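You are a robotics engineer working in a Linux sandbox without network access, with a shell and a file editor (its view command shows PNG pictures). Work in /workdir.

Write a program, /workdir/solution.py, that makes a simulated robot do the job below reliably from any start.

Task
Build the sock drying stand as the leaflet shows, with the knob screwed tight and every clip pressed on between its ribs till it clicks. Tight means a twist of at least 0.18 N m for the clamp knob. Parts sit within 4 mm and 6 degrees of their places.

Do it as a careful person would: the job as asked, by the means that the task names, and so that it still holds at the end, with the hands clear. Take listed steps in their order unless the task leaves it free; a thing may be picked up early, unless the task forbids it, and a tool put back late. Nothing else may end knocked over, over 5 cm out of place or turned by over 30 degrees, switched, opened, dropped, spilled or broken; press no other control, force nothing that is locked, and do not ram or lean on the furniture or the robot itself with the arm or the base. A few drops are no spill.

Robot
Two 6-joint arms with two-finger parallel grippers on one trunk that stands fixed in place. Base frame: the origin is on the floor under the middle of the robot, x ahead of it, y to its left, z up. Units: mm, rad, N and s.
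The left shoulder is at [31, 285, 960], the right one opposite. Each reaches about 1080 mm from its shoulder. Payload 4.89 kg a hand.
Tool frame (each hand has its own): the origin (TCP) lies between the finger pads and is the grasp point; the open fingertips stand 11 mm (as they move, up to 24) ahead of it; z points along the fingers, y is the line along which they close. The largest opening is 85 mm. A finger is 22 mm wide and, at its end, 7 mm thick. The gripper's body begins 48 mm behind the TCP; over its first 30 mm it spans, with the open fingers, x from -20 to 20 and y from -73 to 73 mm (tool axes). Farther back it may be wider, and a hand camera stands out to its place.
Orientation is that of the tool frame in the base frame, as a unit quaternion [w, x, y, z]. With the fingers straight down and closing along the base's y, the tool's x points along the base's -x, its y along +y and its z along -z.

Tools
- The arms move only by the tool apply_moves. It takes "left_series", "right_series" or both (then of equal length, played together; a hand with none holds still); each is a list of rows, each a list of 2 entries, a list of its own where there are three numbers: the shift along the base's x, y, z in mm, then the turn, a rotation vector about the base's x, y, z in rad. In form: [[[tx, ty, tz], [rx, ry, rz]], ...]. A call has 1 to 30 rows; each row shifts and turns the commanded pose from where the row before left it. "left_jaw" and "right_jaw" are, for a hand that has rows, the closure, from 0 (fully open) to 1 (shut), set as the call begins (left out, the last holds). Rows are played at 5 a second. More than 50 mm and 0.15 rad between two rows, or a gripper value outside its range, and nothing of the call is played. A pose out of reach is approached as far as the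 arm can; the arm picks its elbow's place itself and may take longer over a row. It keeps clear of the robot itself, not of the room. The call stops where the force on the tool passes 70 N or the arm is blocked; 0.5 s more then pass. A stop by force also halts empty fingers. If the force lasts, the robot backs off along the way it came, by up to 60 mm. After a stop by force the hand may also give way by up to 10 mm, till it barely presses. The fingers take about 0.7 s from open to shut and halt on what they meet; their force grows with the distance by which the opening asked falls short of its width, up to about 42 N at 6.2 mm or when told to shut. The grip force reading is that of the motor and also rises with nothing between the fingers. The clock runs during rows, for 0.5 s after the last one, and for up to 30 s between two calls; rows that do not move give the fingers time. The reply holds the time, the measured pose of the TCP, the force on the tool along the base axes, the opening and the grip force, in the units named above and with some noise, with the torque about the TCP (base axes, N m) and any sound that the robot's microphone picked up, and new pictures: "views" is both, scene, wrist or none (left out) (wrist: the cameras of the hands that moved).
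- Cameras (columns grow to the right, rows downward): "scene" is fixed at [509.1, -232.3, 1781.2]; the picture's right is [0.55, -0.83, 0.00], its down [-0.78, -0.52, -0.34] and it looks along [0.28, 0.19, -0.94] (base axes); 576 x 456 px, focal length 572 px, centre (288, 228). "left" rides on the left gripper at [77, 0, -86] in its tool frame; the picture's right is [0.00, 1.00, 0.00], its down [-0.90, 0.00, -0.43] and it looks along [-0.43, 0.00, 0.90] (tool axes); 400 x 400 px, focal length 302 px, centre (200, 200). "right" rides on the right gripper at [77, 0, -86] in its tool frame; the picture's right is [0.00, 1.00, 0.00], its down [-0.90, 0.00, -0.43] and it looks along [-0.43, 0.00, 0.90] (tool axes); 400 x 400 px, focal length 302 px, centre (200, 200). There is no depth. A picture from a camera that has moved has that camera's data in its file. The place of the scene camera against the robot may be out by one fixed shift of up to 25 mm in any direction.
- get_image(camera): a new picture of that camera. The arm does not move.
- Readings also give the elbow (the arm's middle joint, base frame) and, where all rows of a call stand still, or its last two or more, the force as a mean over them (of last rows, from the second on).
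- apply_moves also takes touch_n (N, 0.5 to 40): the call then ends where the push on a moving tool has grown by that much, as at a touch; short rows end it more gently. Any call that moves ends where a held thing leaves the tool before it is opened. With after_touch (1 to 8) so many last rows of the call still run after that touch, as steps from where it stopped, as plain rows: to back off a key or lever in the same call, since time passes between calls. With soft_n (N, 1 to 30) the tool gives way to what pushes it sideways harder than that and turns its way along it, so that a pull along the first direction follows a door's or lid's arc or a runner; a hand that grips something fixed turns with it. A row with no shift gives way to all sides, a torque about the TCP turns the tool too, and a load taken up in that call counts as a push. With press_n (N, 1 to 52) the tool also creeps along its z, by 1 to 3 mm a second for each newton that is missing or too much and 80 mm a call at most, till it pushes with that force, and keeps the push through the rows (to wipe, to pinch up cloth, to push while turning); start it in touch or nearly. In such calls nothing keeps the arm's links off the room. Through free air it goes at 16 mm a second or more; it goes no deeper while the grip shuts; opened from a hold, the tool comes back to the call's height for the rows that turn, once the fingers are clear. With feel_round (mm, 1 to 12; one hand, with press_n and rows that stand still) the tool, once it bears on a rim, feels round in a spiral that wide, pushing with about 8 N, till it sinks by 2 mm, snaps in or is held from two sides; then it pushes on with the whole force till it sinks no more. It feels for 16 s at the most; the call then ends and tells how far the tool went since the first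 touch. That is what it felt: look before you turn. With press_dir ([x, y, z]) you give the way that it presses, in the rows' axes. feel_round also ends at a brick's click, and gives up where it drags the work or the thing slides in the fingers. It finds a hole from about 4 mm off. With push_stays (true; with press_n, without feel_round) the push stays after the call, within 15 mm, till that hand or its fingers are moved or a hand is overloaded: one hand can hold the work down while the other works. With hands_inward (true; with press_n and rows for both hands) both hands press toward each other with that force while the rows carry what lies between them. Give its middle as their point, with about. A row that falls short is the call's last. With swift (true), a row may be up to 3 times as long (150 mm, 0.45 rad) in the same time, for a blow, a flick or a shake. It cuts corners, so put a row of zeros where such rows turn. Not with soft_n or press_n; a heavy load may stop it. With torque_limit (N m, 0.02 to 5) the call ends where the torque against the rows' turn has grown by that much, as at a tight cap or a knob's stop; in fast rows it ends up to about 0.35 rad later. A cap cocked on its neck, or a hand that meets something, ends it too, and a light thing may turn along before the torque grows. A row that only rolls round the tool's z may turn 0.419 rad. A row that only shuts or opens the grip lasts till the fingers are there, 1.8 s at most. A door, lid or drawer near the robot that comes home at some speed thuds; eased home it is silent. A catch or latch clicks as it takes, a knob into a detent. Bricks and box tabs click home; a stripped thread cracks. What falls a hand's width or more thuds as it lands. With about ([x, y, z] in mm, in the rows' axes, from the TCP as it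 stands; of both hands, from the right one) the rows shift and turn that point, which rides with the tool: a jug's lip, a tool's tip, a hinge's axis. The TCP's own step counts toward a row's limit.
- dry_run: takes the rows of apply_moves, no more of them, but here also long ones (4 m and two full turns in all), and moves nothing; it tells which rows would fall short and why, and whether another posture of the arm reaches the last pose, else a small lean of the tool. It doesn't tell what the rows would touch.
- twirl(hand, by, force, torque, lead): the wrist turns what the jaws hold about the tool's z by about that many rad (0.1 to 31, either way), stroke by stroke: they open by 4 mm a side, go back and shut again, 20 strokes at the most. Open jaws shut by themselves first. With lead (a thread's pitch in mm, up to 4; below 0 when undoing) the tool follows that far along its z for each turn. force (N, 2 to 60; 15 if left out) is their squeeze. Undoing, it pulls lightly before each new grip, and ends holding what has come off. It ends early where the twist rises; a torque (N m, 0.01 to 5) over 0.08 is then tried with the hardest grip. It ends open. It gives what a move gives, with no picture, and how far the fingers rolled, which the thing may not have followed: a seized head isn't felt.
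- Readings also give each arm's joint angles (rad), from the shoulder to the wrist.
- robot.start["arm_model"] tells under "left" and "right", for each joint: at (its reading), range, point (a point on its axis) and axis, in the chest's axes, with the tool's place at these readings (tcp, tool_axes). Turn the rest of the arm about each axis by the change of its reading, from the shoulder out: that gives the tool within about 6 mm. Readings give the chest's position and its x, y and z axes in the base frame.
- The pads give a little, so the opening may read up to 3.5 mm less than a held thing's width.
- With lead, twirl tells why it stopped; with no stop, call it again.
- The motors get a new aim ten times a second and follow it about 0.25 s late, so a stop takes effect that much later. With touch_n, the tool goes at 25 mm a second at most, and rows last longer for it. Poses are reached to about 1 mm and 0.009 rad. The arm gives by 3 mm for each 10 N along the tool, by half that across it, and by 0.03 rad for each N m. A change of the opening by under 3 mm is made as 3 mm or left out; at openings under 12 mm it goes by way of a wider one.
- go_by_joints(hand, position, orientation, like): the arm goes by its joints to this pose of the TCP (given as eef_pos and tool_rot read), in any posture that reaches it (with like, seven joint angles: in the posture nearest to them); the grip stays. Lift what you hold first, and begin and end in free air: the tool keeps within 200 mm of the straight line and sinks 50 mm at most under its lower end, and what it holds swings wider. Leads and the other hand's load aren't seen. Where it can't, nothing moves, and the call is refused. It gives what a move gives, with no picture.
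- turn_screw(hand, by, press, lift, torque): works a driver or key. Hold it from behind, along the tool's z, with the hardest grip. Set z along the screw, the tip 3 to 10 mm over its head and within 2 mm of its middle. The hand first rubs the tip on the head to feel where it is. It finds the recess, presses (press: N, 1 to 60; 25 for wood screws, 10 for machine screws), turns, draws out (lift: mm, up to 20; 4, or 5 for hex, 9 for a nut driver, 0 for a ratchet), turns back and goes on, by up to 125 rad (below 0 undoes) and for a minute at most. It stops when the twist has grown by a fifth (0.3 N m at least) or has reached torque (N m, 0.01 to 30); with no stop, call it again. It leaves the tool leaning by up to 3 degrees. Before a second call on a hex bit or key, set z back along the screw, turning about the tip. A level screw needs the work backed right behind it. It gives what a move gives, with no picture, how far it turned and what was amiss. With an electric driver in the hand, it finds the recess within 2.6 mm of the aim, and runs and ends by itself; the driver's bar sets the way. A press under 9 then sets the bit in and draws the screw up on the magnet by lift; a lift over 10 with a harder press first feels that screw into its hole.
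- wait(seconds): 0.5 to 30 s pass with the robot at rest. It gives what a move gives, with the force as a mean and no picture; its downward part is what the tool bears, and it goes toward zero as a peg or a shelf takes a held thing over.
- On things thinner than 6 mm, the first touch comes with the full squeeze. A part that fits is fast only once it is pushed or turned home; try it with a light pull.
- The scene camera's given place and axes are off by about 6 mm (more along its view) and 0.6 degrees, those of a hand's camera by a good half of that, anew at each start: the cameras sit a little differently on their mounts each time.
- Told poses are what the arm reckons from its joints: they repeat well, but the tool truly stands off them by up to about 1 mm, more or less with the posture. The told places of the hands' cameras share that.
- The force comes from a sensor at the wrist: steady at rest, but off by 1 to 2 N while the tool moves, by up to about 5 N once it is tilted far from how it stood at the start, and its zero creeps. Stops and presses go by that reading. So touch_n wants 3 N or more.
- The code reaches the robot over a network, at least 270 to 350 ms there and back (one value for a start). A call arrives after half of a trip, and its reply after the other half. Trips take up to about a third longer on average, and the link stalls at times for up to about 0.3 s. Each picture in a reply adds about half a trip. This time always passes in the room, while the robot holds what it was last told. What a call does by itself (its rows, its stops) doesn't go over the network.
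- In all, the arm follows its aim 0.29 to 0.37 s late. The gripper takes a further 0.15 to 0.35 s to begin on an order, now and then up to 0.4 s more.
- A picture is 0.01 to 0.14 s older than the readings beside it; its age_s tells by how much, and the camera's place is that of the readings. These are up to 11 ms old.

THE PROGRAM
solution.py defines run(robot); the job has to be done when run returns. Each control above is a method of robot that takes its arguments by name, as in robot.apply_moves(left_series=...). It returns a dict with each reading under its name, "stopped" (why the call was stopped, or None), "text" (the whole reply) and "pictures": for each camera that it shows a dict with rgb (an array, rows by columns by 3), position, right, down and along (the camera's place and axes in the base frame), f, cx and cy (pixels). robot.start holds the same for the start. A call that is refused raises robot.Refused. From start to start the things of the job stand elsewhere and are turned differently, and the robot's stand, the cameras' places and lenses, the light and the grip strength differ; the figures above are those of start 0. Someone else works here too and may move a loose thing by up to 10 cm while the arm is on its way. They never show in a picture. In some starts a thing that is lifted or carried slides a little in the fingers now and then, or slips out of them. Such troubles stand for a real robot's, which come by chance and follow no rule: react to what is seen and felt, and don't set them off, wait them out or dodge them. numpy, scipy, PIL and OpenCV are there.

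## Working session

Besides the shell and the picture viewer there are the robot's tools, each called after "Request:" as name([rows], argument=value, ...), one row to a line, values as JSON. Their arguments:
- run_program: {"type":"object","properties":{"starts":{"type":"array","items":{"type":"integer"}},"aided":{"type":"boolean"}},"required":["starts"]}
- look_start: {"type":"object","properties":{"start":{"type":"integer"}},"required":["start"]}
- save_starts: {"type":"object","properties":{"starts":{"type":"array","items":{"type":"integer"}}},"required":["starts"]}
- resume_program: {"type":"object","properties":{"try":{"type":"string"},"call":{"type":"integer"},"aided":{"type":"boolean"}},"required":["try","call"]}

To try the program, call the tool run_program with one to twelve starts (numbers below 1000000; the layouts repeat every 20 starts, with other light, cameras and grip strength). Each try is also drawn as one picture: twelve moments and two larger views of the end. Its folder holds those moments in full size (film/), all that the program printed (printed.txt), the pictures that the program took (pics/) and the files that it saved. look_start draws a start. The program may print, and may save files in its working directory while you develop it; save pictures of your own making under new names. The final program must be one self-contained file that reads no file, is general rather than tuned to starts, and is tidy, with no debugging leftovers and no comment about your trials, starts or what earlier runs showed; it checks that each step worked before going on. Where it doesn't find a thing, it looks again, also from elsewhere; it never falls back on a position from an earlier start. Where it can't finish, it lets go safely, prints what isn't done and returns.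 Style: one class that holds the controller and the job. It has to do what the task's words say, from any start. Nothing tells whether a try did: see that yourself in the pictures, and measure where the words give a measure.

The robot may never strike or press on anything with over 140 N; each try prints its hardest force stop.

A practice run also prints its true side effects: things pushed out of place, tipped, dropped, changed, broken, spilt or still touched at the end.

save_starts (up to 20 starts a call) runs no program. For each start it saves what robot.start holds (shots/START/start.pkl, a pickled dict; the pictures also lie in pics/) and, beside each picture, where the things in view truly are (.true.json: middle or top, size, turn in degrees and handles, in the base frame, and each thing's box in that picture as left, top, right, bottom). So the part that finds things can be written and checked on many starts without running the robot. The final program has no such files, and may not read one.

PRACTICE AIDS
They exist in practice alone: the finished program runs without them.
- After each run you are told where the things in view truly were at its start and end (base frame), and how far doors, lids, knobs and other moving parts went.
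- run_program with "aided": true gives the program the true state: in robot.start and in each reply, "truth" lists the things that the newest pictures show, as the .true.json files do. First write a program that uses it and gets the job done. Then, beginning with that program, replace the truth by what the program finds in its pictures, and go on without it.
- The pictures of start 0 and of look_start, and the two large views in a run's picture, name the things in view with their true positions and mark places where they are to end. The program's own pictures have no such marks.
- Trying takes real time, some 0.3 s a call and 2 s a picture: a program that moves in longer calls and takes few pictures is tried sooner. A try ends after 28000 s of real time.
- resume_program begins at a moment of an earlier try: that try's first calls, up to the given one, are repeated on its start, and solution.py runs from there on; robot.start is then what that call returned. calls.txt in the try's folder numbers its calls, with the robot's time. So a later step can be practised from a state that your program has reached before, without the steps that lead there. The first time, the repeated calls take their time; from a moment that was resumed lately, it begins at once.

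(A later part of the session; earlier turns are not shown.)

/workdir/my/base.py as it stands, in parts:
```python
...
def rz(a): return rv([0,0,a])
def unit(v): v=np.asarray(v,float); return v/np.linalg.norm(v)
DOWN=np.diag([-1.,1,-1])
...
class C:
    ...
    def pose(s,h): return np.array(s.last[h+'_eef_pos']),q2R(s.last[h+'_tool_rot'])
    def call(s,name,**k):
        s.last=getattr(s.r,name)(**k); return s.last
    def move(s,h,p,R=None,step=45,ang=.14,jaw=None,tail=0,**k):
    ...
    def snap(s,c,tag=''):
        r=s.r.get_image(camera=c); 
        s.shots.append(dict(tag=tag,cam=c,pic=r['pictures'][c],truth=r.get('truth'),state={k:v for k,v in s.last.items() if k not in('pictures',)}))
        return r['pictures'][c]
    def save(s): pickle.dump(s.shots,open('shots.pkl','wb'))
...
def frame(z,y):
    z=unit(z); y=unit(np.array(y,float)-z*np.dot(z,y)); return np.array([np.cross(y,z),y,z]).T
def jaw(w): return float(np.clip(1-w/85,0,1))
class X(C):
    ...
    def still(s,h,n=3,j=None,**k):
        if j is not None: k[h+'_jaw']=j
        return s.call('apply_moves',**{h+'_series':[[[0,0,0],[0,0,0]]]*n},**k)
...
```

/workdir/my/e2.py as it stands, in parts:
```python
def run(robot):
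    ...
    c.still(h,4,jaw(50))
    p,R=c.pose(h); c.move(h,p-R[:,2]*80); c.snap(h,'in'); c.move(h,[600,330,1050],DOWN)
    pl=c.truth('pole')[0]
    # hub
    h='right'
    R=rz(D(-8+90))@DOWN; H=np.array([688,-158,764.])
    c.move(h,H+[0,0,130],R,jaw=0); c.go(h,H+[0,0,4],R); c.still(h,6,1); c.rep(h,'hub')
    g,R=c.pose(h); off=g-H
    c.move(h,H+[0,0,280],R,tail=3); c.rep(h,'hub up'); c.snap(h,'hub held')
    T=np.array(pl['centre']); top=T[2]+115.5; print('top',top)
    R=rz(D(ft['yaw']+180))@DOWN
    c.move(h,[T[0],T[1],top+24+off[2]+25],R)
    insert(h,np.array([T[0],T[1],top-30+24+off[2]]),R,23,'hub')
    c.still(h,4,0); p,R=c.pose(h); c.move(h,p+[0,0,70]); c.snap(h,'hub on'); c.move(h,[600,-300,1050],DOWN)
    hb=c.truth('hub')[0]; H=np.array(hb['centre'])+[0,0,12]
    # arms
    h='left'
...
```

Request:
run_program(starts=[0,4,6,9,11,17])

```text
start 0: the program ran to its end; ended at 14 s after 7 calls; force stops 0; side effects: none; picture: runs/006_start0/film.png
truly, at the start (base frame, mm): stand foot middle [884.0, -57.0, 762.0], turned -145.0 degrees; square pole middle [690.0, 296.0, 753.0], turned 89.0 degrees; arm hub middle [685.0, -123.0, 752.0], turned 87.0 degrees; stand arm middle [799.0, 325.0, 762.0], turned -94.0 degrees; stand arm middle [799.0, 145.0, 746.0], turned 54.0 degrees; stand arm middle [1078.0, 207.0, 746.0], turned 80.0 degrees; stand arm middle [998.0, 355.0, 749.0], turned 81.0 degrees; clamp knob middle [674.0, -350.0, 751.0], turned 107.0 degrees; blue sock clip middle [851.0, -239.0, 766.0], turned -65.0 degrees; blue sock clip middle [747.0, -287.0, 766.0], turned -81.0 degrees; blue sock clip middle [752.0, -365.0, 766.0], turned -68.0 degrees; blue sock clip middle [750.0, -435.0, 748.0], turned -6.0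 degrees; yellow sock clip middle [922.0, -276.0, 766.0], turned -92.0 degrees; yellow sock clip middle [956.0, -235.0, 766.0], turned -107.0 degrees; yellow sock clip middle [975.0, -344.0, 766.0], turned -67.0 degrees; yellow sock clip middle [925.0, -413.0, 748.0], turned -178.0 degrees
truly, at the end (base frame, mm): stand foot middle [884.0, -57.0, 762.0], turned -145.0 degrees; square pole middle [690.0, 296.0, 753.0], turned 89.0 degrees; arm hub middle [685.0, -123.0, 752.0], turned 87.0 degrees; stand arm middle [799.0, 325.0, 762.0], turned -94.0 degrees; stand arm middle [799.0, 145.0, 746.0], turned 54.0 degrees; stand arm middle [1078.0, 207.0, 746.0], turned 80.0 degrees; stand arm middle [998.0, 355.0, 749.0], turned 81.0 degrees; clamp knob middle [674.0, -350.0, 751.0], turned 107.0 degrees; blue sock clip middle [851.0, -239.0, 766.0], turned -65.0 degrees; blue sock clip middle [747.0, -287.0, 766.0], turned -81.0 degrees; blue sock clip middle [752.0, -365.0, 766.0], turned -68.0 degrees; blue sock clip middle [750.0, -435.0, 748.0], turned -6.0 degrees; yellow sock clip middle [922.0, -276.0, 766.0], turned -92.0 degrees; yellow sock clip middle [956.0, -235.0, 766.0], turned -107.0 degrees; yellow sock clip middle [975.0, -344.0, 766.0], turned -67.0 degrees; yellow sock clip middle [925.0, -413.0, 748.0], turned -178.0 degrees
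begin 1798453087.4275439
move 9 2.7 7.8 [772.9, 481.1, 1037.9] [ 773.6  480.  1037.8] [773.8, -99.5, 1037.7] [ 773.6 -100.  1037.8]
move 7 2.8 9.0 [773.8, 178.5, 1038.3] [ 773.6  180.  1037.8] [773.5, -381.5, 1037.7] [ 773.6 -380.  1037.8]
move 10 3.4 10.9 [419.8, 449.9, 1000.0] [ 420  450 1000] [419.6, -448.5, 999.4] [ 420 -450 1000]
scene 1.9564118385314941
left 2.4284186363220215
right 2.480747699737549
wait3 13.756102323532104
cpu 502 2
end 48.871422290802

start 4: the program ran to its end; ended at 14 s after 7 calls; force stops 0; side effects: none; picture: runs/006_start4/film.png
truly, at the start (base frame, mm): stand foot middle [849.0, 9.0, 762.0], turned -6.0 degrees; square pole middle [713.0, 384.0, 753.0], turned 92.0 degrees; arm hub middle [719.0, -377.0, 752.0], turned 47.0 degrees; stand arm middle [653.0, 408.0, 746.0], turned -95.0 degrees; stand arm middle [819.0, 421.0, 762.0], turned -92.0 degrees; stand arm middle [881.0, 196.0, 746.0], turned 163.0 degrees; stand arm middle [1103.0, 346.0, 746.0], turned -100.0 degrees; clamp knob middle [730.0, -180.0, 751.0], turned 154.0 degrees; blue sock clip middle [850.0, -153.0, 748.0], turned 39.0 degrees; blue sock clip middle [808.0, -241.0, 748.0], turned -174.0 degrees; blue sock clip middle [816.0, -294.0, 766.0], turned -95.0 degrees; blue sock clip middle [911.0, -307.0, 766.0], turned -85.0 degrees; yellow sock clip middle [938.0, -140.0, 766.0], turned -117.0 degrees; yellow sock clip middle [947.0, -227.0, 748.0], turned 18.0 degrees; yellow sock clip middle [995.0, -331.0, 748.0], turned 125.0 degrees; yellow sock clip middle [888.0, -390.0, 766.0], turned -75.0 degrees
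truly, at the end (base frame, mm): stand foot middle [849.0, 9.0, 762.0], turned -6.0 degrees; square pole middle [713.0, 384.0, 753.0], turned 92.0 degrees; arm hub middle [719.0, -377.0, 752.0], turned 47.0 degrees; stand arm middle [653.0, 408.0, 746.0], turned -95.0 degrees; stand arm middle [819.0, 421.0, 762.0], turned -92.0 degrees; stand arm middle [881.0, 196.0, 746.0], turned 163.0 degrees; stand arm middle [1103.0, 346.0, 746.0], turned -100.0 degrees; clamp knob middle [730.0, -180.0, 751.0], turned 154.0 degrees; blue sock clip middle [850.0, -153.0, 748.0], turned 39.0 degrees; blue sock clip middle [808.0, -241.0, 748.0], turned -174.0 degrees; blue sock clip middle [816.0, -294.0, 766.0], turned -95.0 degrees; blue sock clip middle [911.0, -307.0, 766.0], turned -85.0 degrees; yellow sock clip middle [938.0, -140.0, 766.0], turned -117.0 degrees; yellow sock clip middle [947.0, -227.0, 748.0], turned 18.0 degrees; yellow sock clip middle [995.0, -331.0, 748.0], turned 125.0 degrees; yellow sock clip middle [888.0, -390.0, 766.0], turned -75.0 degrees
begin 1798453049.340081
move 6 2.3 7.6 [774.1, 479.9, 1036.5] [ 773.6  480.  1037.8] [774.4, -99.2, 1037.1] [ 773.6 -100.  1037.8]
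move 7 2.7 8.1 [772.4, 179.4, 1038.6] [ 773.6  180.  1037.8] [772.9, -381.2, 1038.7] [ 773.6 -380.  1037.8]
move 10 3.4 10.9 [420.7, 451.2, 999.8] [ 420  450 1000] [419.3, -448.9, 999.3] [ 420 -450 1000]
scene 2.1747918128967285
left 2.7339627742767334
right 2.657748222351074
wait3 13.519045352935791
cpu 469 2
end 48.20986866950989

start 6: the program ran to its end; ended at 16 s after 7 calls; force stops 0; side effects: none; picture: runs/006_start6/film.png
truly, at the start (base frame, mm): stand foot middle [742.0, 38.0, 762.0], turned -24.0 degrees; square pole middle [700.0, 381.0, 753.0], turned 90.0 degrees; arm hub middle [936.0, -94.0, 752.0], turned -163.0 degrees; stand arm middle [647.0, 335.0, 746.0], turned -96.0 degrees; stand arm middle [917.0, 277.0, 746.0], turned -93.0 degrees; stand arm middle [855.0, 390.0, 762.0], turned -77.0 degrees; stand arm middle [899.0, 400.0, 762.0], turned -77.0 degrees; clamp knob middle [756.0, -268.0, 751.0], turned -71.0 degrees; blue sock clip middle [781.0, -164.0, 766.0], turned -89.0 degrees; blue sock clip middle [855.0, -220.0, 766.0], turned -96.0 degrees; blue sock clip middle [842.0, -283.0, 748.0], turned 150.0 degrees; blue sock clip middle [805.0, -402.0, 748.0], turned 49.0 degrees; yellow sock clip middle [935.0, -160.0, 766.0], turned -99.0 degrees; yellow sock clip middle [950.0, -234.0, 748.0], turned -161.0 degrees; yellow sock clip middle [918.0, -309.0, 766.0], turned -86.0 degrees; yellow sock clip middle [1040.0, -358.0, 766.0], turned -125.0 degrees
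truly, at the end (base frame, mm): stand foot middle [742.0, 38.0, 762.0], turned -24.0 degrees; square pole middle [700.0, 381.0, 753.0], turned 90.0 degrees; arm hub middle [936.0, -94.0, 752.0], turned -163.0 degrees; stand arm middle [647.0, 335.0, 746.0], turned -96.0 degrees; stand arm middle [917.0, 277.0, 746.0], turned -93.0 degrees; stand arm middle [855.0, 390.0, 762.0], turned -77.0 degrees; stand arm middle [899.0, 400.0, 762.0], turned -77.0 degrees; clamp knob middle [756.0, -268.0, 751.0], turned -71.0 degrees; blue sock clip middle [781.0, -164.0, 766.0], turned -89.0 degrees; blue sock clip middle [855.0, -220.0, 766.0], turned -96.0 degrees; blue sock clip middle [842.0, -283.0, 748.0], turned 150.0 degrees; blue sock clip middle [805.0, -402.0, 748.0], turned 49.0 degrees; yellow sock clip middle [935.0, -160.0, 766.0], turned -99.0 degrees; yellow sock clip middle [950.0, -234.0, 748.0], turned -161.0 degrees; yellow sock clip middle [918.0, -309.0, 766.0], turned -86.0 degrees; yellow sock clip middle [1040.0, -358.0, 766.0], turned -125.0 degrees
begin 1798453049.306133
move 6 2.8 8.9 [774.4, 478.3, 1037.9] [ 773.6  480.  1037.8] [773.7, -99.9, 1038.3] [ 773.6 -100.  1037.8]
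move 7 3.6 10.0 [773.6, 183.5, 1038.2] [ 773.6  180.  1037.8] [773.9, -378.8, 1037.4] [ 773.6 -380.  1037.8]
move 10 4.1 15.0 [420.2, 447.8, 1000.1] [ 420  450 1000] [420.4, -451.6, 1000.0] [ 420 -450 1000]
scene 2.398888111114502
left 2.5845961570739746
right 2.344594717025757
wait3 13.14707064628601
cpu 445 2
end 54.86992359161377

start 9: the program ran to its end; ended at 15 s after 7 calls; force stops 0; side effects: none; picture: runs/006_start9/film.png
truly, at the start (base frame, mm): stand foot middle [902.0, 94.0, 762.0], turned 179.0 degrees; square pole middle [736.0, 171.0, 753.0], turned 34.0 degrees; arm hub middle [723.0, 21.0, 752.0], turned 39.0 degrees; stand arm middle [716.0, 362.0, 746.0], turned -19.0 degrees; stand arm middle [712.0, 580.0, 746.0], turned 10.0 degrees; stand arm middle [889.0, 317.0, 746.0], turned 63.0 degrees; stand arm middle [940.0, 352.0, 746.0], turned 73.0 degrees; clamp knob middle [746.0, -160.0, 751.0], turned -92.0 degrees; blue sock clip middle [804.0, -67.0, 748.0], turned 177.0 degrees; blue sock clip middle [835.0, -127.0, 766.0], turned -90.0 degrees; blue sock clip middle [823.0, -192.0, 748.0], turned -92.0 degrees; blue sock clip middle [745.0, -273.0, 766.0], turned -96.0 degrees; yellow sock clip middle [929.0, -36.0, 766.0], turned -71.0 degrees; yellow sock clip middle [974.0, -115.0, 748.0], turned -13.0 degrees; yellow sock clip middle [959.0, -194.0, 766.0], turned -85.0 degrees; yellow sock clip middle [924.0, -279.0, 766.0], turned -108.0 degrees
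truly, at the end (base frame, mm): stand foot middle [902.0, 94.0, 762.0], turned 179.0 degrees; square pole middle [736.0, 171.0, 753.0], turned 34.0 degrees; arm hub middle [723.0, 21.0, 752.0], turned 39.0 degrees; stand arm middle [716.0, 362.0, 746.0], turned -19.0 degrees; stand arm middle [712.0, 580.0, 746.0], turned 10.0 degrees; stand arm middle [889.0, 317.0, 746.0], turned 63.0 degrees; stand arm middle [940.0, 352.0, 746.0], turned 73.0 degrees; clamp knob middle [746.0, -160.0, 751.0], turned -92.0 degrees; blue sock clip middle [804.0, -67.0, 748.0], turned 177.0 degrees; blue sock clip middle [835.0, -127.0, 766.0], turned -90.0 degrees; blue sock clip middle [823.0, -192.0, 748.0], turned -92.0 degrees; blue sock clip middle [745.0, -273.0, 766.0], turned -96.0 degrees; yellow sock clip middle [929.0, -36.0, 766.0], turned -71.0 degrees; yellow sock clip middle [974.0, -115.0, 748.0], turned -13.0 degrees; yellow sock clip middle [959.0, -194.0, 766.0], turned -85.0 degrees; yellow sock clip middle [924.0, -279.0, 766.0], turned -108.0 degrees
begin 1798453047.6093419
move 7 2.2 7.7 [773.2, 479.3, 1037.6] [ 773.6  480.  1037.8] [773.3, -99.1, 1038.8] [ 773.6 -100.  1037.8]
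move 7 3.0 8.6 [774.2, 179.6, 1037.2] [ 773.6  180.  1037.8] [773.9, -380.1, 1037.2] [ 773.6 -380.  1037.8]
move 10 3.6 12.3 [419.4, 449.3, 999.9] [ 420  450 1000] [419.7, -450.2, 999.7] [ 420 -450 1000]
scene 2.573758840560913
left 3.0485830307006836
right 3.784601926803589
wait3 14.206029653549194
cpu 444 2
end 52.79232859611511

start 11: the program ran to its end; ended at 15 s after 7 calls; force stops 0; side effects: none; picture: runs/006_start11/film.png
truly, at the start (base frame, mm): stand foot middle [740.0, -69.0, 762.0], turned 168.0 degrees; square pole middle [667.0, 230.0, 753.0], turned 88.0 degrees; arm hub middle [690.0, -265.0, 752.0], turned -22.0 degrees; stand arm middle [725.0, 125.0, 746.0], turned 85.0 degrees; stand arm middle [842.0, 112.0, 746.0], turned -40.0 degrees; stand arm middle [994.0, 189.0, 746.0], turned 81.0 degrees; stand arm middle [989.0, 352.0, 746.0], turned 179.0 degrees; clamp knob middle [698.0, -387.0, 751.0], turned -126.0 degrees; blue sock clip middle [952.0, -175.0, 748.0], turned -138.0 degrees; blue sock clip middle [768.0, -320.0, 766.0], turned -100.0 degrees; blue sock clip middle [785.0, -374.0, 748.0], turned 91.0 degrees; blue sock clip middle [805.0, -490.0, 766.0], turned -71.0 degrees; yellow sock clip middle [816.0, -261.0, 766.0], turned -62.0 degrees; yellow sock clip middle [915.0, -259.0, 766.0], turned -61.0 degrees; yellow sock clip middle [929.0, -393.0, 766.0], turned -120.0 degrees; yellow sock clip middle [947.0, -327.0, 766.0], turned -55.0 degrees
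truly, at the end (base frame, mm): stand foot middle [740.0, -69.0, 762.0], turned 168.0 degrees; square pole middle [667.0, 230.0, 753.0], turned 88.0 degrees; arm hub middle [690.0, -265.0, 752.0], turned -22.0 degrees; stand arm middle [725.0, 125.0, 746.0], turned 85.0 degrees; stand arm middle [842.0, 112.0, 746.0], turned -40.0 degrees; stand arm middle [994.0, 189.0, 746.0], turned 81.0 degrees; stand arm middle [989.0, 352.0, 746.0], turned 179.0 degrees; clamp knob middle [698.0, -387.0, 751.0], turned -126.0 degrees; blue sock clip middle [952.0, -175.0, 748.0], turned -138.0 degrees; blue sock clip middle [768.0, -320.0, 766.0], turned -100.0 degrees; blue sock clip middle [785.0, -374.0, 748.0], turned 91.0 degrees; blue sock clip middle [805.0, -490.0, 766.0], turned -71.0 degrees; yellow sock clip middle [816.0, -261.0, 766.0], turned -62.0 degrees; yellow sock clip middle [915.0, -259.0, 766.0], turned -61.0 degrees; yellow sock clip middle [929.0, -393.0, 766.0], turned -120.0 degrees; yellow sock clip middle [947.0, -327.0, 766.0], turned -55.0 degrees
begin 1798453089.0599358
move 10 3.1 9.2 [773.1, 480.2, 1037.0] [ 773.6  480.  1037.8] [773.1, -99.6, 1038.2] [ 773.6 -100.  1037.8]
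move 7 3.5 10.5 [774.4, 179.8, 1038.0] [ 773.6  180.  1037.8] [773.7, -380.5, 1037.2] [ 773.6 -380.  1037.8]
move 10 3.3 10.8 [420.5, 449.8, 1000.2] [ 420  450 1000] [419.6, -450.0, 1000.1] [ 420 -450 1000]
scene 2.1998894214630127
left 2.5302321910858154
right 2.302652359008789
wait3 12.578720569610596
cpu 493 2
end 50.57885980606079

start 17: the program ran to its end; ended at 14 s after 7 calls; force stops 0; side effects: none; picture: runs/006_start17/film.png
truly, at the start (base frame, mm): stand foot middle [884.0, 171.0, 762.0], turned 23.0 degrees; square pole middle [651.0, 491.0, 753.0], turned 96.0 degrees; arm hub middle [722.0, 124.0, 752.0], turned -88.0 degrees; stand arm middle [777.0, 481.0, 762.0], turned -52.0 degrees; stand arm middle [827.0, 359.0, 746.0], turned -163.0 degrees; stand arm middle [848.0, 536.0, 762.0], turned -52.0 degrees; stand arm middle [884.0, 563.0, 762.0], turned -52.0 degrees; clamp knob middle [762.0, -114.0, 751.0], turned -4.0 degrees; blue sock clip middle [818.0, -51.0, 766.0], turned -89.0 degrees; blue sock clip middle [715.0, -33.0, 766.0], turned -63.0 degrees; blue sock clip middle [734.0, -190.0, 748.0], turned -58.0 degrees; blue sock clip middle [782.0, -254.0, 766.0], turned -71.0 degrees; yellow sock clip middle [881.0, -27.0, 766.0], turned -111.0 degrees; yellow sock clip middle [957.0, -24.0, 766.0], turned -107.0 degrees; yellow sock clip middle [932.0, -131.0, 748.0], turned -171.0 degrees; yellow sock clip middle [1021.0, -144.0, 766.0], turned -66.0 degrees
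truly, at the end (base frame, mm): stand foot middle [884.0, 171.0, 762.0], turned 23.0 degrees; square pole middle [651.0, 491.0, 753.0], turned 96.0 degrees; arm hub middle [722.0, 124.0, 752.0], turned -88.0 degrees; stand arm middle [777.0, 481.0, 762.0], turned -52.0 degrees; stand arm middle [827.0, 359.0, 746.0], turned -163.0 degrees; stand arm middle [848.0, 536.0, 762.0], turned -52.0 degrees; stand arm middle [884.0, 563.0, 762.0], turned -52.0 degrees; clamp knob middle [762.0, -114.0, 751.0], turned -4.0 degrees; blue sock clip middle [818.0, -51.0, 766.0], turned -89.0 degrees; blue sock clip middle [715.0, -33.0, 766.0], turned -63.0 degrees; blue sock clip middle [734.0, -190.0, 748.0], turned -58.0 degrees; blue sock clip middle [782.0, -254.0, 766.0], turned -71.0 degrees; yellow sock clip middle [881.0, -27.0, 766.0], turned -111.0 degrees; yellow sock clip middle [957.0, -24.0, 766.0], turned -107.0 degrees; yellow sock clip middle [932.0, -131.0, 748.0], turned -171.0 degrees; yellow sock clip middle [1021.0, -144.0, 766.0], turned -66.0 degrees
begin 1798453047.8258483
move 5 1.9 6.6 [773.1, 479.3, 1038.5] [ 773.6  480.  1037.8] [772.8, -100.0, 1038.9] [ 773.6 -100.  1037.8]
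move 7 2.8 8.3 [773.6, 178.6, 1037.0] [ 773.6  180.  1037.8] [774.1, -381.4, 1036.6] [ 773.6 -380.  1037.8]
move 10 3.4 10.5 [420.2, 451.5, 999.5] [ 420  450 1000] [420.1, -448.9, 998.5] [ 420 -450 1000]
scene 2.786100387573242
left 2.7038776874542236
right 2.6101789474487305
wait3 13.013298273086548
cpu 469 2
end 47.05669355392456
```

```bash
cd /workdir; for d in $(ls -d runs/* | tail -6); do echo $d; grep -E 'begin|end|cpu' $d/printed.txt | tr '\n' ' '; done; cat $d/printed.txt
```

```text
runs/006_start0
begin 1798453087.4275439 cpu 502 2 end 48.871422290802 runs/006_start11
begin 1798453089.0599358 cpu 493 2 end 50.57885980606079 runs/006_start17
begin 1798453047.8258483 cpu 469 2 end 47.05669355392456 runs/006_start4
begin 1798453049.340081 cpu 469 2 end 48.20986866950989 runs/006_start6
begin 1798453049.306133 cpu 445 2 end 54.86992359161377 runs/006_start9
begin 1798453047.6093419 cpu 444 2 end 52.79232859611511 begin 1798453047.6093419
move 7 2.2 7.7 [773.2, 479.3, 1037.6] [ 773.6  480.  1037.8] [773.3, -99.1, 1038.8] [ 773.6 -100.  1037.8]
move 7 3.0 8.6 [774.2, 179.6, 1037.2] [ 773.6  180.  1037.8] [773.9, -380.1, 1037.2] [ 773.6 -380.  1037.8]
move 10 3.6 12.3 [419.4, 449.3, 999.9] [ 420  450 1000] [419.7, -450.2, 999.7] [ 420 -450 1000]
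scene 2.573758840560913
left 3.0485830307006836
right 3.784601926803589
wait3 14.206029653549194
cpu 444 2
end 52.79232859611511
```

```bash
cd /workdir
cat > my/e4.py <<'E'
import builtins
LOG=open('log.txt','w')
def print(*a): builtins.print(*a,file=LOG,flush=True)
def run(robot):
    c=X(robot); D=np.radians; ez=np.array([0,0,1.])
    def rep(h,tag):
        c.last['stopped']=(c.last['stopped'] or '')[:0]; c.rep(h,tag)
    def see(h,name,tag):
        c.snap(h,tag); T=c.shots[-1]['truth']; T=T['things'] if isinstance(T,dict) else T
        L=[t for t in T if name in t['name'] and t['centre'][2]>850]
        print('  truth',tag,[(t['name'],t['centre'],t['yaw'],t['tilt']) for t in T if t['centre'][2]>850 or 'foot' in t['name']]); return L
    def insert(h,p,R,depth,tag):
        c.move(h,p+[0,0,3],R,tail=1); 
        c.move(h,p-[0,0,depth+4],R,step=4,touch_n=4); rep(h,tag+' touch'); print(c.pose(h)[0]-p)
        if c.pose(h)[0][2]>p[2]-depth/2:
            c.still(h,5,press_n=10,press_dir=[0,0,-1],feel_round=3); rep(h,'feel'); print(c.pose(h)[0]-p)
    h='left'; fy=-104
    a=D(70); u=np.array([np.cos(a),np.sin(a),0]); w=np.cross([0,0,1],u)
    P=np.array([678,381,753.]); g=P+u*(-10)+ez*14
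    z=unit(-ez-u); R=frame(z,w)
    if R[2,0]<0: R=frame(z,-w)
    c.move(h,g+ez*60,R,jaw=jaw(45)); c.move(h,g,R,tail=1); c.still(h,1,1); rep(h,'grip')
    g,R=c.pose(h)
    c.move(h,g+[0,0,170],R)
    O=np.array([w,np.cross(u,w),u]).T
    Rg=O.T@R; pg=O.T@(g-(P-u*115.5)); pg[0]=0
    O2=max((rz(D(fy+90*k)) for k in range(4)),key=lambda O2:(O2@Rg)[:,2]@unit([.7,-.7,0])); R2=O2@Rg
    F=np.array([764,12,784.])
    c.move(h,F+O2@pg+ez*50,R2); c.snap(h,'pole')
    insert(h,F+O2@pg,R2,32,'pole')
    c.still(h,1,jaw(50))
    p,R=c.pose(h); c.move(h,p-R[:,2]*70); c.move(h,[720,350,1000],rz(D(-106))@DOWN)
    h='right'
    R=rz(D(-8))@DOWN; H=np.array([688,-158,764.])
    c.move(h,H+[0,0,90],R,jaw=0); c.snap(h,'hub'); c.move(h,H+[0,0,4],R,tail=1); c.still(h,1,1); rep(h,'hub')
    g,R=c.pose(h); off=g-H
    R=rz(D(-14))@DOWN
    c.move(h,[700,-100,1030],R); c.move(h,[790,5,1030],R); T=see(h,'pole','hub held')[0]['centre']; top=983.5
    c.move(h,[T[0],T[1],1020],R)
    insert(h,np.array([T[0],T[1],top-30+24+off[2]]),R,23,'hub')
    c.still(h,1,0); p,R=c.pose(h); c.move(h,p+[0,0,70]); c.move(h,[700,-294,1000],DOWN)
    h='left'
    for A,k in (([825,379],2),([868,366],0),([912,354],1)):
        a=D(-106); u=np.array([np.cos(a),np.sin(a),0]); w=np.cross(ez,u)
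        A=np.array(A+[764.]); peg=A-u*62
        g=A-u*32+ez*(24+1.5)
        R=rz(a)@DOWN
        if k==0: c.move(h,[800,350,1000],DOWN)
        c.move(h,g+[0,0,50],R,jaw=jaw(30)); c.move(h,g,R,tail=1); c.still(h,1,1); g,R=c.pose(h)
        c.move(h,g+[0,0,60],R)
        O=rz(a); pg=O.T@(g-peg); Rg=O.T@R; pg[1]=0
        O2=rz(D(fy+90*k))
        c.move(h,[770,250,1030],rz(D(0 if k==2 else -60))@DOWN)
        c.move(h,np.array([764,12,954.])+O2@[20,0,45]+O2@pg,O2@Rg)
        H=np.array(see(h,'hub','arm')[0]['centre'])+[0,0,12]
        insert(h,H+O2@[20,0,20]+O2@pg,O2@Rg,20,'arm')
        c.still(h,1,jaw(30)); p,R=c.pose(h); c.move(h,p+[0,0,45]); c.move(h,[780,250,1030])
    c.move(h,[600,350,1000],DOWN)
    h='right'
    K=np.array([732,-294,740.]); R=rz(D(104-90))@DOWN
    c.move(h,K+ez*100,R,jaw=jaw(55)); c.snap(h,'knob'); c.move(h,K+ez*30,R,tail=1); c.still(h,1,1); rep(h,'knob'); off=c.pose(h)[0][2]-740
    c.move(h,[700,-200,1040],R); c.move(h,[764,12,1040],R)
    H=np.array(see(h,'hub','knob')[0]['centre']); H[:2]+=(H[:2]-[764,12])*.2
    p=np.array([H[0],H[1],983+off])
    c.move(h,p+ez*3,R,tail=1); c.move(h,p-ez*18,R,step=3,touch_n=4); rep(h,'knob touch'); print(c.pose(h)[0]-p); see(h,'knob','knob touch')
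    c.still(h,3,press_n=8,feel_round=3); rep(h,'feel'); print(c.pose(h)[0]-p); see(h,'knob','knob feel')
    for i in range(4):
        r=c.call('twirl',hand=h,by=20,force=25,torque=0.25,lead=1.25); rep(h,'twirl'); print(c.pose(h)[0]-p, r['right_joint angles']); see(h,'knob','twirl')
        if any(s in r['text'] for s in ('twist',)) and c.pose(h)[0][2]-p[2]<-10: break
    c.still(h,1,jaw(55)); p,R=c.pose(h); c.move(h,p+ez*50); c.move(h,p+ez*50,rz(D(-14))@DOWN); arms=see(h,'stand arm','built')
    H=np.array([t for t in c.shots[-1]['truth'] if 'hub' in t['name']][0]['centre'])
    for (x,y,yaw),r0,ad in (((802,-316,-59),72,-104),((843,-263,-71),128,-104)):
        R=rz(D(yaw))@DOWN; g=np.array([x,y,793+24-15.])
        c.move(h,[750,-250,1040]); c.move(h,g+ez*60,R,jaw=jaw(40)); c.snap(h,'clip'); c.move(h,g,R,tail=1); c.still(h,1,1); rep(h,'clip'); off=c.pose(h)[0][2]-788
        R=rz(D(ad))@DOWN; u=rz(D(ad))[:,0]
        c.move(h,[770,-250,1060],R); q=H+u*r0; q[2]=968+off
        c.move(h,q+ez*60,R); H=np.array(see(h,'hub','clip above')[0]['centre']); q=H+u*r0; q[2]=968+off
        c.move(h,q+ez*20,R,tail=1); c.move(h,q-ez*4,R,step=2,touch_n=4); rep(h,'clip touch'); print(c.pose(h)[0]-q); see(h,'clip','clip touch')
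        if r0==72:
            c.still(h,3,press_n=12); rep(h,'press'); print(c.pose(h)[0]-q)
        c.still(h,1,jaw(36)); p,R=c.pose(h); c.move(h,p+ez*25); c.still(h,1,1); see(h,'clip','released')
        c.move(h,p+ez*5,R,step=3,touch_n=4); rep(h,'top touch'); print(c.pose(h)[0]-q)
        for f in (10,16,22,30,40):
            r=c.still(h,2,press_n=f); rep(h,'press %d'%f); print(c.pose(h)[0]-q)
            if 'click' in r['text']: break
        see(h,'clip','pressed')
        c.move(h,c.pose(h)[0]+ez*50); see(h,'clip','after')
    c.save()
E
cat my/base.py my/e4.py > solution.py
```

```text
(no output)
```

Request:
run_program(starts=[38,58,78], aided=true)

```text
start 38: the program ran to its end; ended at 406 s after 133 calls; force stops 0; side effects: none; picture: runs/007_start38/film.png
truly, at the start (base frame, mm): stand foot middle [764.0, 12.0, 762.0], turned -104.0 degrees; square pole middle [678.0, 381.0, 753.0], turned 70.0 degrees; arm hub middle [688.0, -158.0, 752.0], turned -8.0 degrees; stand arm middle [859.0, 189.0, 746.0], turned 156.0 degrees; stand arm middle [825.0, 379.0, 762.0], turned -106.0 degrees; stand arm middle [868.0, 366.0, 762.0], turned -106.0 degrees; stand arm middle [912.0, 354.0, 762.0], turned -106.0 degrees; clamp knob middle [732.0, -294.0, 751.0], turned 104.0 degrees; blue sock clip middle [925.0, -64.0, 766.0], turned -88.0 degrees; blue sock clip middle [883.0, -183.0, 766.0], turned -87.0 degrees; blue sock clip middle [843.0, -263.0, 766.0], turned -71.0 degrees; blue sock clip middle [802.0, -316.0, 766.0], turned -59.0 degrees; yellow sock clip middle [921.0, -132.0, 766.0], turned -111.0 degrees; yellow sock clip middle [1019.0, -211.0, 766.0], turned -87.0 degrees; yellow sock clip middle [1018.0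, -302.0, 766.0], turned -55.0 degrees; yellow sock clip middle [795.0, -408.0, 748.0], turned -124.0 degrees
truly, at the end (base frame, mm): stand foot middle [764.0, 12.0, 762.0], turned -104.0 degrees; square pole middle [764.0, 10.0, 868.0], turned 166.0 degrees; arm hub middle [764.0, 9.0, 942.0], turned -14.0 degrees; stand arm middle [859.0, 189.0, 746.0], turned 156.0 degrees; stand arm middle [783.0, 88.0, 954.0], turned 77.0 degrees; stand arm middle [744.0, -71.0, 951.0], turned -104.0 degrees; stand arm middle [844.0, -11.0, 952.0], turned -13.0 degrees; clamp knob middle [764.0, 8.0, 979.0], turned 86.0 degrees; blue sock clip middle [925.0, -64.0, 766.0], turned -88.0 degrees; blue sock clip middle [883.0, -183.0, 766.0], turned -87.0 degrees; blue sock clip middle [733.0, -115.0, 944.0], turned -104.0 degrees; blue sock clip middle [747.0, -61.0, 945.0], turned -104.0 degrees; yellow sock clip middle [921.0, -132.0, 766.0], turned -111.0 degrees; yellow sock clip middle [1019.0, -211.0, 766.0], turned -87.0 degrees; yellow sock clip middle [1018.0, -302.0, 766.0], turned -55.0 degrees; yellow sock clip middle [795.0, -408.0, 748.0], turned -124.0 degrees

start 58: the program crashed; ended at 36 s after 18 calls; force stops 0; side effects: sock hub is still touched; picture: runs/007_start58/film.png
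truly, at the start (base frame, mm): stand foot middle [764.0, 12.0, 762.0], turned -104.0 degrees; square pole middle [678.0, 381.0, 753.0], turned 70.0 degrees; arm hub middle [688.0, -158.0, 752.0], turned -8.0 degrees; stand arm middle [859.0, 189.0, 746.0], turned 156.0 degrees; stand arm middle [825.0, 379.0, 762.0], turned -106.0 degrees; stand arm middle [868.0, 366.0, 762.0], turned -106.0 degrees; stand arm middle [912.0, 354.0, 762.0], turned -106.0 degrees; clamp knob middle [732.0, -294.0, 751.0], turned 104.0 degrees; blue sock clip middle [925.0, -64.0, 766.0], turned -88.0 degrees; blue sock clip middle [883.0, -183.0, 766.0], turned -87.0 degrees; blue sock clip middle [843.0, -263.0, 766.0], turned -71.0 degrees; blue sock clip middle [802.0, -316.0, 766.0], turned -59.0 degrees; yellow sock clip middle [921.0, -132.0, 766.0], turned -111.0 degrees; yellow sock clip middle [1019.0, -211.0, 766.0], turned -87.0 degrees; yellow sock clip middle [1018.0, -302.0, 766.0], turned -55.0 degrees; yellow sock clip middle [795.0, -408.0, 748.0], turned -124.0 degrees
truly, at the end (base frame, mm): stand foot middle [764.0, 12.0, 762.0], turned -104.0 degrees; square pole middle [911.0, -77.0, 753.0], turned -22.0 degrees; arm hub middle [790.0, 5.0, 1014.0], turned -14.0 degrees; stand arm middle [859.0, 189.0, 746.0], turned 156.0 degrees; stand arm middle [825.0, 379.0, 762.0], turned -106.0 degrees; stand arm middle [868.0, 366.0, 762.0], turned -106.0 degrees; stand arm middle [912.0, 354.0, 762.0], turned -106.0 degrees; clamp knob middle [732.0, -294.0, 751.0], turned 104.0 degrees; blue sock clip middle [964.0, -140.0, 748.0], turned -61.0 degrees; blue sock clip middle [914.0, -225.0, 766.0], turned 56.0 degrees; blue sock clip middle [843.0, -263.0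, 766.0], turned -71.0 degrees; yellow sock clip middle [935.0, -157.0, 766.0], turned -135.0 degrees; yellow sock clip middle [1019.0, -211.0, 766.0], turned -87.0 degrees; yellow sock clip middle [1018.0, -302.0, 766.0], turned -55.0 degrees; yellow sock clip middle [795.0, -408.0, 748.0], turned -124.0 degrees; wooden batten middle [847.0, 375.0, 752.0], turned -106.0 degrees
Traceback (most recent call last):
  File "solution.py", line 95, in run
    c.move(h,[700,-100,1030],R); c.move(h,[790,5,1030],R); T=see(h,'pole','hub held')[0]['centre']; top=983.5
                                                             ~~~~~~~~~~~~~~~~~~~~~~~~^^^
IndexError: list index out of range

start 78: the program crashed; ended at 36 s after 18 calls; force stops 0; side effects: sock hub is still touched; picture: runs/007_start78/film.png
truly, at the start (base frame, mm): stand foot middle [764.0, 12.0, 762.0], turned -104.0 degrees; square pole middle [678.0, 381.0, 753.0], turned 70.0 degrees; arm hub middle [688.0, -158.0, 752.0], turned -8.0 degrees; stand arm middle [859.0, 189.0, 746.0], turned 156.0 degrees; stand arm middle [825.0, 379.0, 762.0], turned -106.0 degrees; stand arm middle [868.0, 366.0, 762.0], turned -106.0 degrees; stand arm middle [912.0, 354.0, 762.0], turned -106.0 degrees; clamp knob middle [732.0, -294.0, 751.0], turned 104.0 degrees; blue sock clip middle [925.0, -64.0, 766.0], turned -88.0 degrees; blue sock clip middle [883.0, -183.0, 766.0], turned -87.0 degrees; blue sock clip middle [843.0, -263.0, 766.0], turned -71.0 degrees; blue sock clip middle [802.0, -316.0, 766.0], turned -59.0 degrees; yellow sock clip middle [921.0, -132.0, 766.0], turned -111.0 degrees; yellow sock clip middle [1019.0, -211.0, 766.0], turned -87.0 degrees; yellow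 sock clip middle [1018.0, -302.0, 766.0], turned -55.0 degrees; yellow sock clip middle [795.0, -408.0, 748.0], turned -124.0 degrees
truly, at the end (base frame, mm): stand foot middle [764.0, 12.0, 762.0], turned -104.0 degrees; square pole middle [692.0, 362.0, 753.0], turned 95.0 degrees; arm hub middle [790.0, 5.0, 1014.0], turned -14.0 degrees; stand arm middle [859.0, 189.0, 746.0], turned 156.0 degrees; stand arm middle [825.0, 379.0, 762.0], turned -106.0 degrees; stand arm middle [868.0, 366.0, 762.0], turned -106.0 degrees; stand arm middle [912.0, 354.0, 762.0], turned -106.0 degrees; blue sock clip middle [925.0, -64.0, 766.0], turned -88.0 degrees; blue sock clip middle [883.0, -183.0, 766.0], turned -87.0 degrees; blue sock clip middle [843.0, -263.0, 766.0], turned -71.0 degrees; yellow sock clip middle [921.0, -132.0, 766.0], turned -111.0 degrees; yellow sock clip middle [1019.0, -211.0, 766.0], turned -87.0 degrees; yellow sock clip middle [1018.0, -302.0, 766.0], turned -55.0 degrees; yellow sock clip middle [795.0, -408.0, 748.0], turned -124.0 degrees; wooden batten middle [847.0, 375.0, 752.0], turned -106.0 degrees; sock stand leaflet middle [1123.0, 110.0, 873.0], turned -103.0 degrees
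Traceback (most recent call last):
  File "solution.py", line 95, in run
    c.move(h,[700,-100,1030],R); c.move(h,[790,5,1030],R); T=see(h,'pole','hub held')[0]['centre']; top=983.5
                                                             ~~~~~~~~~~~~~~~~~~~~~~~~^^^
IndexError: list index out of range
```

```bash
cd /workdir; d=$(ls -d runs/* | tail -3 | head -1); grep -v '^stopped' $d/log.txt | sed 's/stopped in row[^;]*;[^]]*//; s/ sock clip//g; s/stand //g; s/\.0,/,/g; s/\.0]/]/g' | cut -c1-330
```

```text
grip t 6.3 p [673.8, 371.7, 766.7] F [-2.5, -3.2, -1.5] T [0.16, -0.23, 0.12] op 16.0 g 25.5  []
pole touch t 16.9 p [751.1, 15, 857.2] F [0.6, -0.7, 1.8] T [0.09, 0.08, 0.07] op 16.0 g 25.1  ["]
[  0.39305145  -0.31432997 -32.12437402]
hub t 30.1 p [688, -158.2, 768.2] F [0.1, -0.5, 0.4] T [0.09, 0, 0.01] op 58.0 g 24.7  []
  truth hub held [('foot', [764, 12, 762], -104, 0), ('square pole', [764, 12, 867], 166, 0), ('arm hub', [790, 5, 1014], -15, 0)]
hub touch t 39.7 p [763.8, 11.7, 958.5] F [0.2, 0.1, 0.6] T [-0.02, 0.03, 0.01] op 58.0 g 24.3  ["]
[ -0.2  -0.3 -23.2]
  truth arm [('foot', [764, 12, 762], -104, 0), ('square pole', [764, 12, 867], 166, 0), ('arm hub', [764, 12, 942], -14, 0), ('arm', [785, 92, 997], 76, 0)]
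arm touch t 63.5 p [776.1, 60.8, 980.5] F [-0.3, 0.5, 1] T [-0.05, -0.03, 0.01] op 12.0 g 24.7  ["]
[ -0.0747595   -0.03029329 -19.7       ]
  truth arm [('foot', [764, 12, 762], -104, 0), ('square pole', [764, 14, 868], 166, 1), ('arm hub', [764, 15, 942], -14, 2), ('arm', [784, 95, 947], 76, 5), ('arm', [744, -68, 998], -104, 0)]
arm touch t 88.2 p [751.7, -34.4, 979.8] F [-0.6, 0.1, 1.1] T [-0.01, -0.08, 0] op 12.0 g 24.9  ["]
[-2.29709955e-03 -7.66076806e-02 -1.97000000e+01]
  truth arm [('foot', [764, 12, 762], -104, 0), ('square pole', [764, 12, 867], 166, 0), ('arm hub', [764, 12, 942], -14, 0), ('arm', [783, 92, 950], 76, 3), ('arm', [744, -67, 950], -104, 3), ('arm', [844, -8, 997], -14, 0)]
arm touch t 109.0 p [812.4, -0.7, 978.9] F [0, -0.1, 1.3] T [0.03, 0.02, 0.01] op 12.0 g 24.7  ["]
[ -0.57570765  -0.48898462 -19.7       ]
knob t 122.9 p [731.9, -294.2, 769.9] F [0, 0, 0.1] T [0, -0.01, 0] op 36.0 g 24.9  []
  truth knob [('foot', [764, 12, 762], -104, 0), ('square pole', [765, 12, 868], 166, 1), ('arm hub', [766, 12, 942], -14, 3), ('arm', [786, 91, 950], 77, 4), ('arm', [747, -68, 950], -104, 4), ('arm', [846, -8, 947], -14, 5), ('clamp knob', [764, 12, 1021], 104, 0)]
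knob touch t 131.0 p [767.1, 12.4, 1005.4] F [0.3, 0.2, 1.3] T [0.02, 0.07, 0.01] op 36.0 g 24.9  ["]
[ 0.7  0.4 -7.5]
  truth knob touch [('foot', [764, 12, 762], -104, 0), ('square pole', [765, 12, 868], 166, 1), ('arm hub', [767, 12, 942], -14, 2), ('arm', [787, 92, 950], 76, 4), ('arm', [747, -67, 951], -104, 3), ('arm', [846, -8, 947], -14, 5), ('clamp knob', [767, 12, 986], 104, 1)]
feel t 149.1 p [766.5, 9.4, 1004.9] F [0.5, 1.4, 6] T [0.27, 0.04, 0.01] op 36.0 g 25.3  ['the right tool went since the first touch: [-0.4, -2.8, -0.5]']
[ 0.1 -2.6 -8. ]
  truth knob feel [('foot', [764, 12, 762], -104, 0), ('square pole', [765, 11, 868], 166, 1), ('arm hub', [766, 10, 942], -14, 3), ('arm', [786, 90, 951], 76, 4), ('arm', [746, -70, 950], -104, 4), ('arm', [846, -10, 946], -14, 6), ('clamp knob', [767, 10, 986], 103, 1)]
twirl t 220.7 p [763.6, 11, 1002.3] F [0.2, -0.2, 0.2] T [0.03, 0.01, 0] op 53.6 g 0.0  ['fingers rolled: 18.151', 'strokes: 7']
[ -2.8  -1.  -10.6] [0.386, 0.86, 0, 0.691, 1.552, 1.569, 2.588]
  truth twirl [('foot', [764, 12, 762], -104, 0), ('square pole', [764, 12, 868], 165, 0), ('arm hub', [765, 12, 942], -15, 1), ('arm', [786, 91, 950], 75, 3), ('arm', [743, -67, 950], -105, 3), ('arm', [844, -10, 949], -15, 4), ('clamp knob', [765, 12, 983], 147, 0)]
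twirl t 288.8 p [764.1, 12.4, 1001] F [-0.3, -0.2, 0] T [0.02, -0.05, 0.01] op 52.8 g 0.1  ['fingers rolled: 15.708', 'strokes: 6']
[ -2.3   0.4 -11.9] [0.389, 0.859, 0, 0.7, 1.566, 1.574, 2.595]
  truth twirl [('foot', [764, 12, 762], -104, 0), ('square pole', [764, 12, 867], 164, 0), ('arm hub', [764, 12, 942], -16, 0), ('arm', [786, 91, 950], 74, 3), ('arm', [742, -67, 950], -106, 3), ('arm', [843, -10, 950], -16, 3), ('clamp knob', [764, 12, 980], -32, 0)]
twirl t 328.3 p [763.6, 12.5, 1001.3] F [-0.2, 0, 0.2] T [-0.01, -0.03, 0] op 53.2 g 0.0  ['fingers rolled: 4.102', 'strokes: 4', 'stopped: the twist at the wrist rose to the torque asked for']
[ -2.8   0.5 -11.6] [0.391, 0.86, 0, 0.696, 1.56, 1.581, -0.171]
  truth twirl [('foot', [764, 12, 762], -104, 0), ('square pole', [764, 12, 867], 165, 0), ('arm hub', [764, 12, 942], -15, 0), ('arm', [784, 92, 952], 76, 0), ('arm', [742, -67, 952], -105, 0), ('arm', [843, -8, 952], -14, 0), ('clamp knob', [764, 12, 979], 85, 0)]
  truth built [('foot', [764, 12, 762], -104, 0), ('square pole', [764, 12, 867], 165, 0), ('arm hub', [764, 12, 942], -15, 0), ('arm', [784, 92, 952], 76, 0), ('arm', [742, -67, 952], -105, 0), ('arm', [843, -8, 952], -14, 0), ('clamp knob', [764, 12, 979], 85, 0)]
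clip t 344.3 p [801.8, -315.9, 802.1] F [-0.2, 0.1, 0.5] T [-0.02, -0.04, 0.01] op 21.1 g 25.5  []
  truth clip above [('foot', [764, 12, 762], -104, 0), ('square pole', [764, 12, 867], 165, 0), ('arm hub', [764, 12, 942], -15, 0), ('arm', [784, 92, 952], 76, 0), ('arm', [742, -67, 952], -105, 0), ('arm', [843, -8, 952], -14, 0), ('clamp knob', [764, 12, 979], 85, 0), ('blue', [747, -58, 1007], -104, 0)]
clip touch t 353.9 p [746.3, -58, 982.9] F [0, -0.2, 1.5] T [-0.03, 0, 0.02] op 21.1 g 24.5  ["]
[-0.28162352 -0.13870771  0.8       ]
  truth clip touch [('foot', [764, 12, 762], -104, 0), ('square pole', [764, 12, 868], 166, 0), ('arm hub', [764, 12, 942], -14, 0), ('arm', [784, 91, 953], 77, 0), ('arm', [744, -68, 952], -104, 1), ('arm', [844, -8, 952], -14, 0), ('clamp knob', [765, 11, 979], 86, 0), ('blue', [747, -58, 947], -104, 0)]
press t 355.9 p [746.4, -58.8, 981.1] F [-1, -1.6, 10.1] T [0.15, 0.07, 0.04] op 21.1 g 24.5  ['heard: snap']
[-0.18162352 -0.93870771 -1.        ]
  truth released [('foot', [764, 12, 762], -104, 0), ('square pole', [764, 12, 867], 166, 0), ('arm hub', [764, 12, 942], -14, 0), ('arm', [783, 92, 953], 77, 0), ('arm', [744, -68, 952], -104, 0), ('arm', [844, -8, 952], -13, 0), ('clamp knob', [765, 12, 979], 86, 0), ('blue', [747, -58, 946], -104, 0)]
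top touch t 362.7 p [746.2, -58.5, 997.5] F [-0.1, 0, 1.1] T [-0.03, -0.03, 0] op 0.0 g 18.0  ["]
[-0.38162352 -0.63870771 15.4       ]
press 10 t 364.1 p [747.4, -59.3, 996.8] F [-0.9, -1.7, 9.3] T [-0.09, 0.03, 0.04] op 0.0 g 15.9  []
[ 0.81837648 -1.43870771 14.7       ]
press 16 t 365.4 p [747.3, -59.6, 996.5] F [-1.3, -3.5, 14.9] T [-0.03, 0.02, 0.04] op 0.0 g 15.4  []
[ 0.71837648 -1.73870771 14.4       ]
press 22 t 366.7 p [747.3, -60, 996.1] F [-2.2, -5.3, 20.7] T [-0.02, 0.1, 0.07] op 0.0 g 15.1  []
[ 0.71837648 -2.13870771 14.        ]
press 30 t 368.1 p [747.1, -60.7, 995.9] F [-2.3, -7.2, 29.1] T [0, 0.1, 0.06] op 0.0 g 15.6  []
[ 0.51837648 -2.83870771 13.8       ]
press 40 t 369.4 p [747.2, -61.2, 995.5] F [-3.8, -9.7, 38.9] T [0.01, 0.1, 0.09] op 0.0 g 14.5  []
[ 0.61837648 -3.33870771 13.4       ]
  truth pressed [('foot', [764, 12, 762], -104, 0), ('square pole', [765, 10, 867], 166, 1), ('arm hub', [765, 9, 942], -14, 1), ('arm', [783, 89, 954], 77, 1), ('arm', [745, -70, 950], -104, 2), ('arm', [845, -10, 952], -13, 1), ('clamp knob', [765, 8, 979], 86, 1), ('blue', [747, -60, 944], -104, 2)]
  truth after [('foot', [764, 12, 762], -104, 0), ('square pole', [764, 12, 867], 167, 0), ('arm hub', [764, 12, 942], -14, 0), ('arm', [783, 92, 953], 77, 0), ('arm', [745, -67, 952], -104, 0), ('arm', [844, -7, 952], -13, 0), ('clamp knob', [765, 12, 979], 86, 0), ('blue', [747, -57, 946], -104, 0)]
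clip t 379.5 p [843, -263.1, 802] F [0.3, 0.1, 0.5] T [-0.03, 0.05, 0] op 21.1 g 24.8  []
  truth clip above [('foot', [764, 12, 762], -104, 0), ('square pole', [764, 12, 867], 167, 0), ('arm hub', [764, 12, 942], -14, 0), ('arm', [783, 92, 953], 77, 0), ('arm', [745, -67, 952], -104, 0), ('arm', [844, -7, 952], -13, 0), ('clamp knob', [765, 12, 979], 86, 0), ('blue', [734, -111, 1007], -104, 0), ('blue', [747, -57, 
clip touch t 388.9 p [732.8, -113, 979.7] F [0.3, -0.8, 2.6] T [-0.03, 0.03, 0.04] op 21.1 g 25.0  []
[-0.23399736 -0.80214704 -2.3       ]
  truth clip touch [('foot', [764, 12, 762], -104, 0), ('square pole', [764, 11, 868], 166, 1), ('arm hub', [764, 11, 942], -14, 1), ('arm', [783, 91, 953], 77, 1), ('arm', [744, -68, 951], -104, 1), ('arm', [844, -9, 952], -13, 1), ('clamp knob', [764, 10, 979], 86, 1), ('blue', [733, -113, 944], -104, 0), ('blue', [747, -59, 9
  truth released [('foot', [764, 12, 762], -104, 0), ('square pole', [764, 10, 868], 166, 1), ('arm hub', [763, 9, 942], -14, 1), ('arm', [782, 88, 954], 77, 1), ('arm', [743, -70, 951], -104, 1), ('arm', [843, -11, 952], -13, 1), ('clamp knob', [763, 8, 979], 86, 1), ('blue', [732, -114, 944], -104, 1), ('blue', [746, -61, 945]
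top touch t 396.5 p [732.8, -112.7, 993.8] F [0.2, -0.3, 1.7] T [-0.01, 0.03, 0.01] op 0.0 g 14.6  ["]
[-0.23399736 -0.50214704 11.8       ]
press 10 t 397.9 p [732.8, -113.3, 992.4] F [-0.7, -2.3, 8.3] T [-0.1, 0.01, 0.03] op 0.0 g 14.8  []
[-0.23399736 -1.10214704 10.4       ]
press 16 t 399.2 p [733.2, -114, 991.7] F [-1.6, -4.6, 14.3] T [-0.12, -0.01, 0.05] op 0.0 g 15.2  []
[ 0.16600264 -1.80214704  9.7       ]
press 22 t 400.5 p [733.6, -114.9, 991.2] F [-2.5, -6.9, 20.2] T [-0.19, 0.03, 0.08] op 0.0 g 15.3  []
[ 0.56600264 -2.70214704  9.2       ]
press 30 t 401.8 p [733.7, -115.3, 990.7] F [-3.4, -9.8, 28.3] T [-0.22, 0.07, 0.11] op 0.0 g 15.0  []
[ 0.66600264 -3.10214704  8.7       ]
press 40 t 403.2 p [733.7, -116.7, 989.4] F [-4.1, -13.1, 36.9] T [-0.24, 0.1, 0.13] op 0.0 g 15.2  []
[ 0.66600264 -4.50214704  7.4       ]
  truth pressed [('foot', [764, 12, 762], -104, 0), ('square pole', [764, 8, 868], 166, 2), ('arm hub', [764, 5, 942], -14, 2), ('arm', [783, 84, 956], 77, 2), ('arm', [744, -74, 947], -104, 4), ('arm', [844, -15, 952], -13, 2), ('clamp knob', [764, 3, 979], 86, 2), ('blue', [733, -119, 938], -104, 1), ('blue', [747, -64, 942], 
  truth after [('foot', [764, 12, 762], -104, 0), ('square pole', [764, 10, 868], 166, 1), ('arm hub', [764, 9, 942], -14, 1), ('arm', [783, 88, 954], 77, 1), ('arm', [744, -71, 951], -104, 1), ('arm', [844, -11, 952], -13, 1), ('clamp knob', [764, 8, 979], 86, 1), ('blue', [733, -115, 944], -104, 1), ('blue', [747, -61, 945], -
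```

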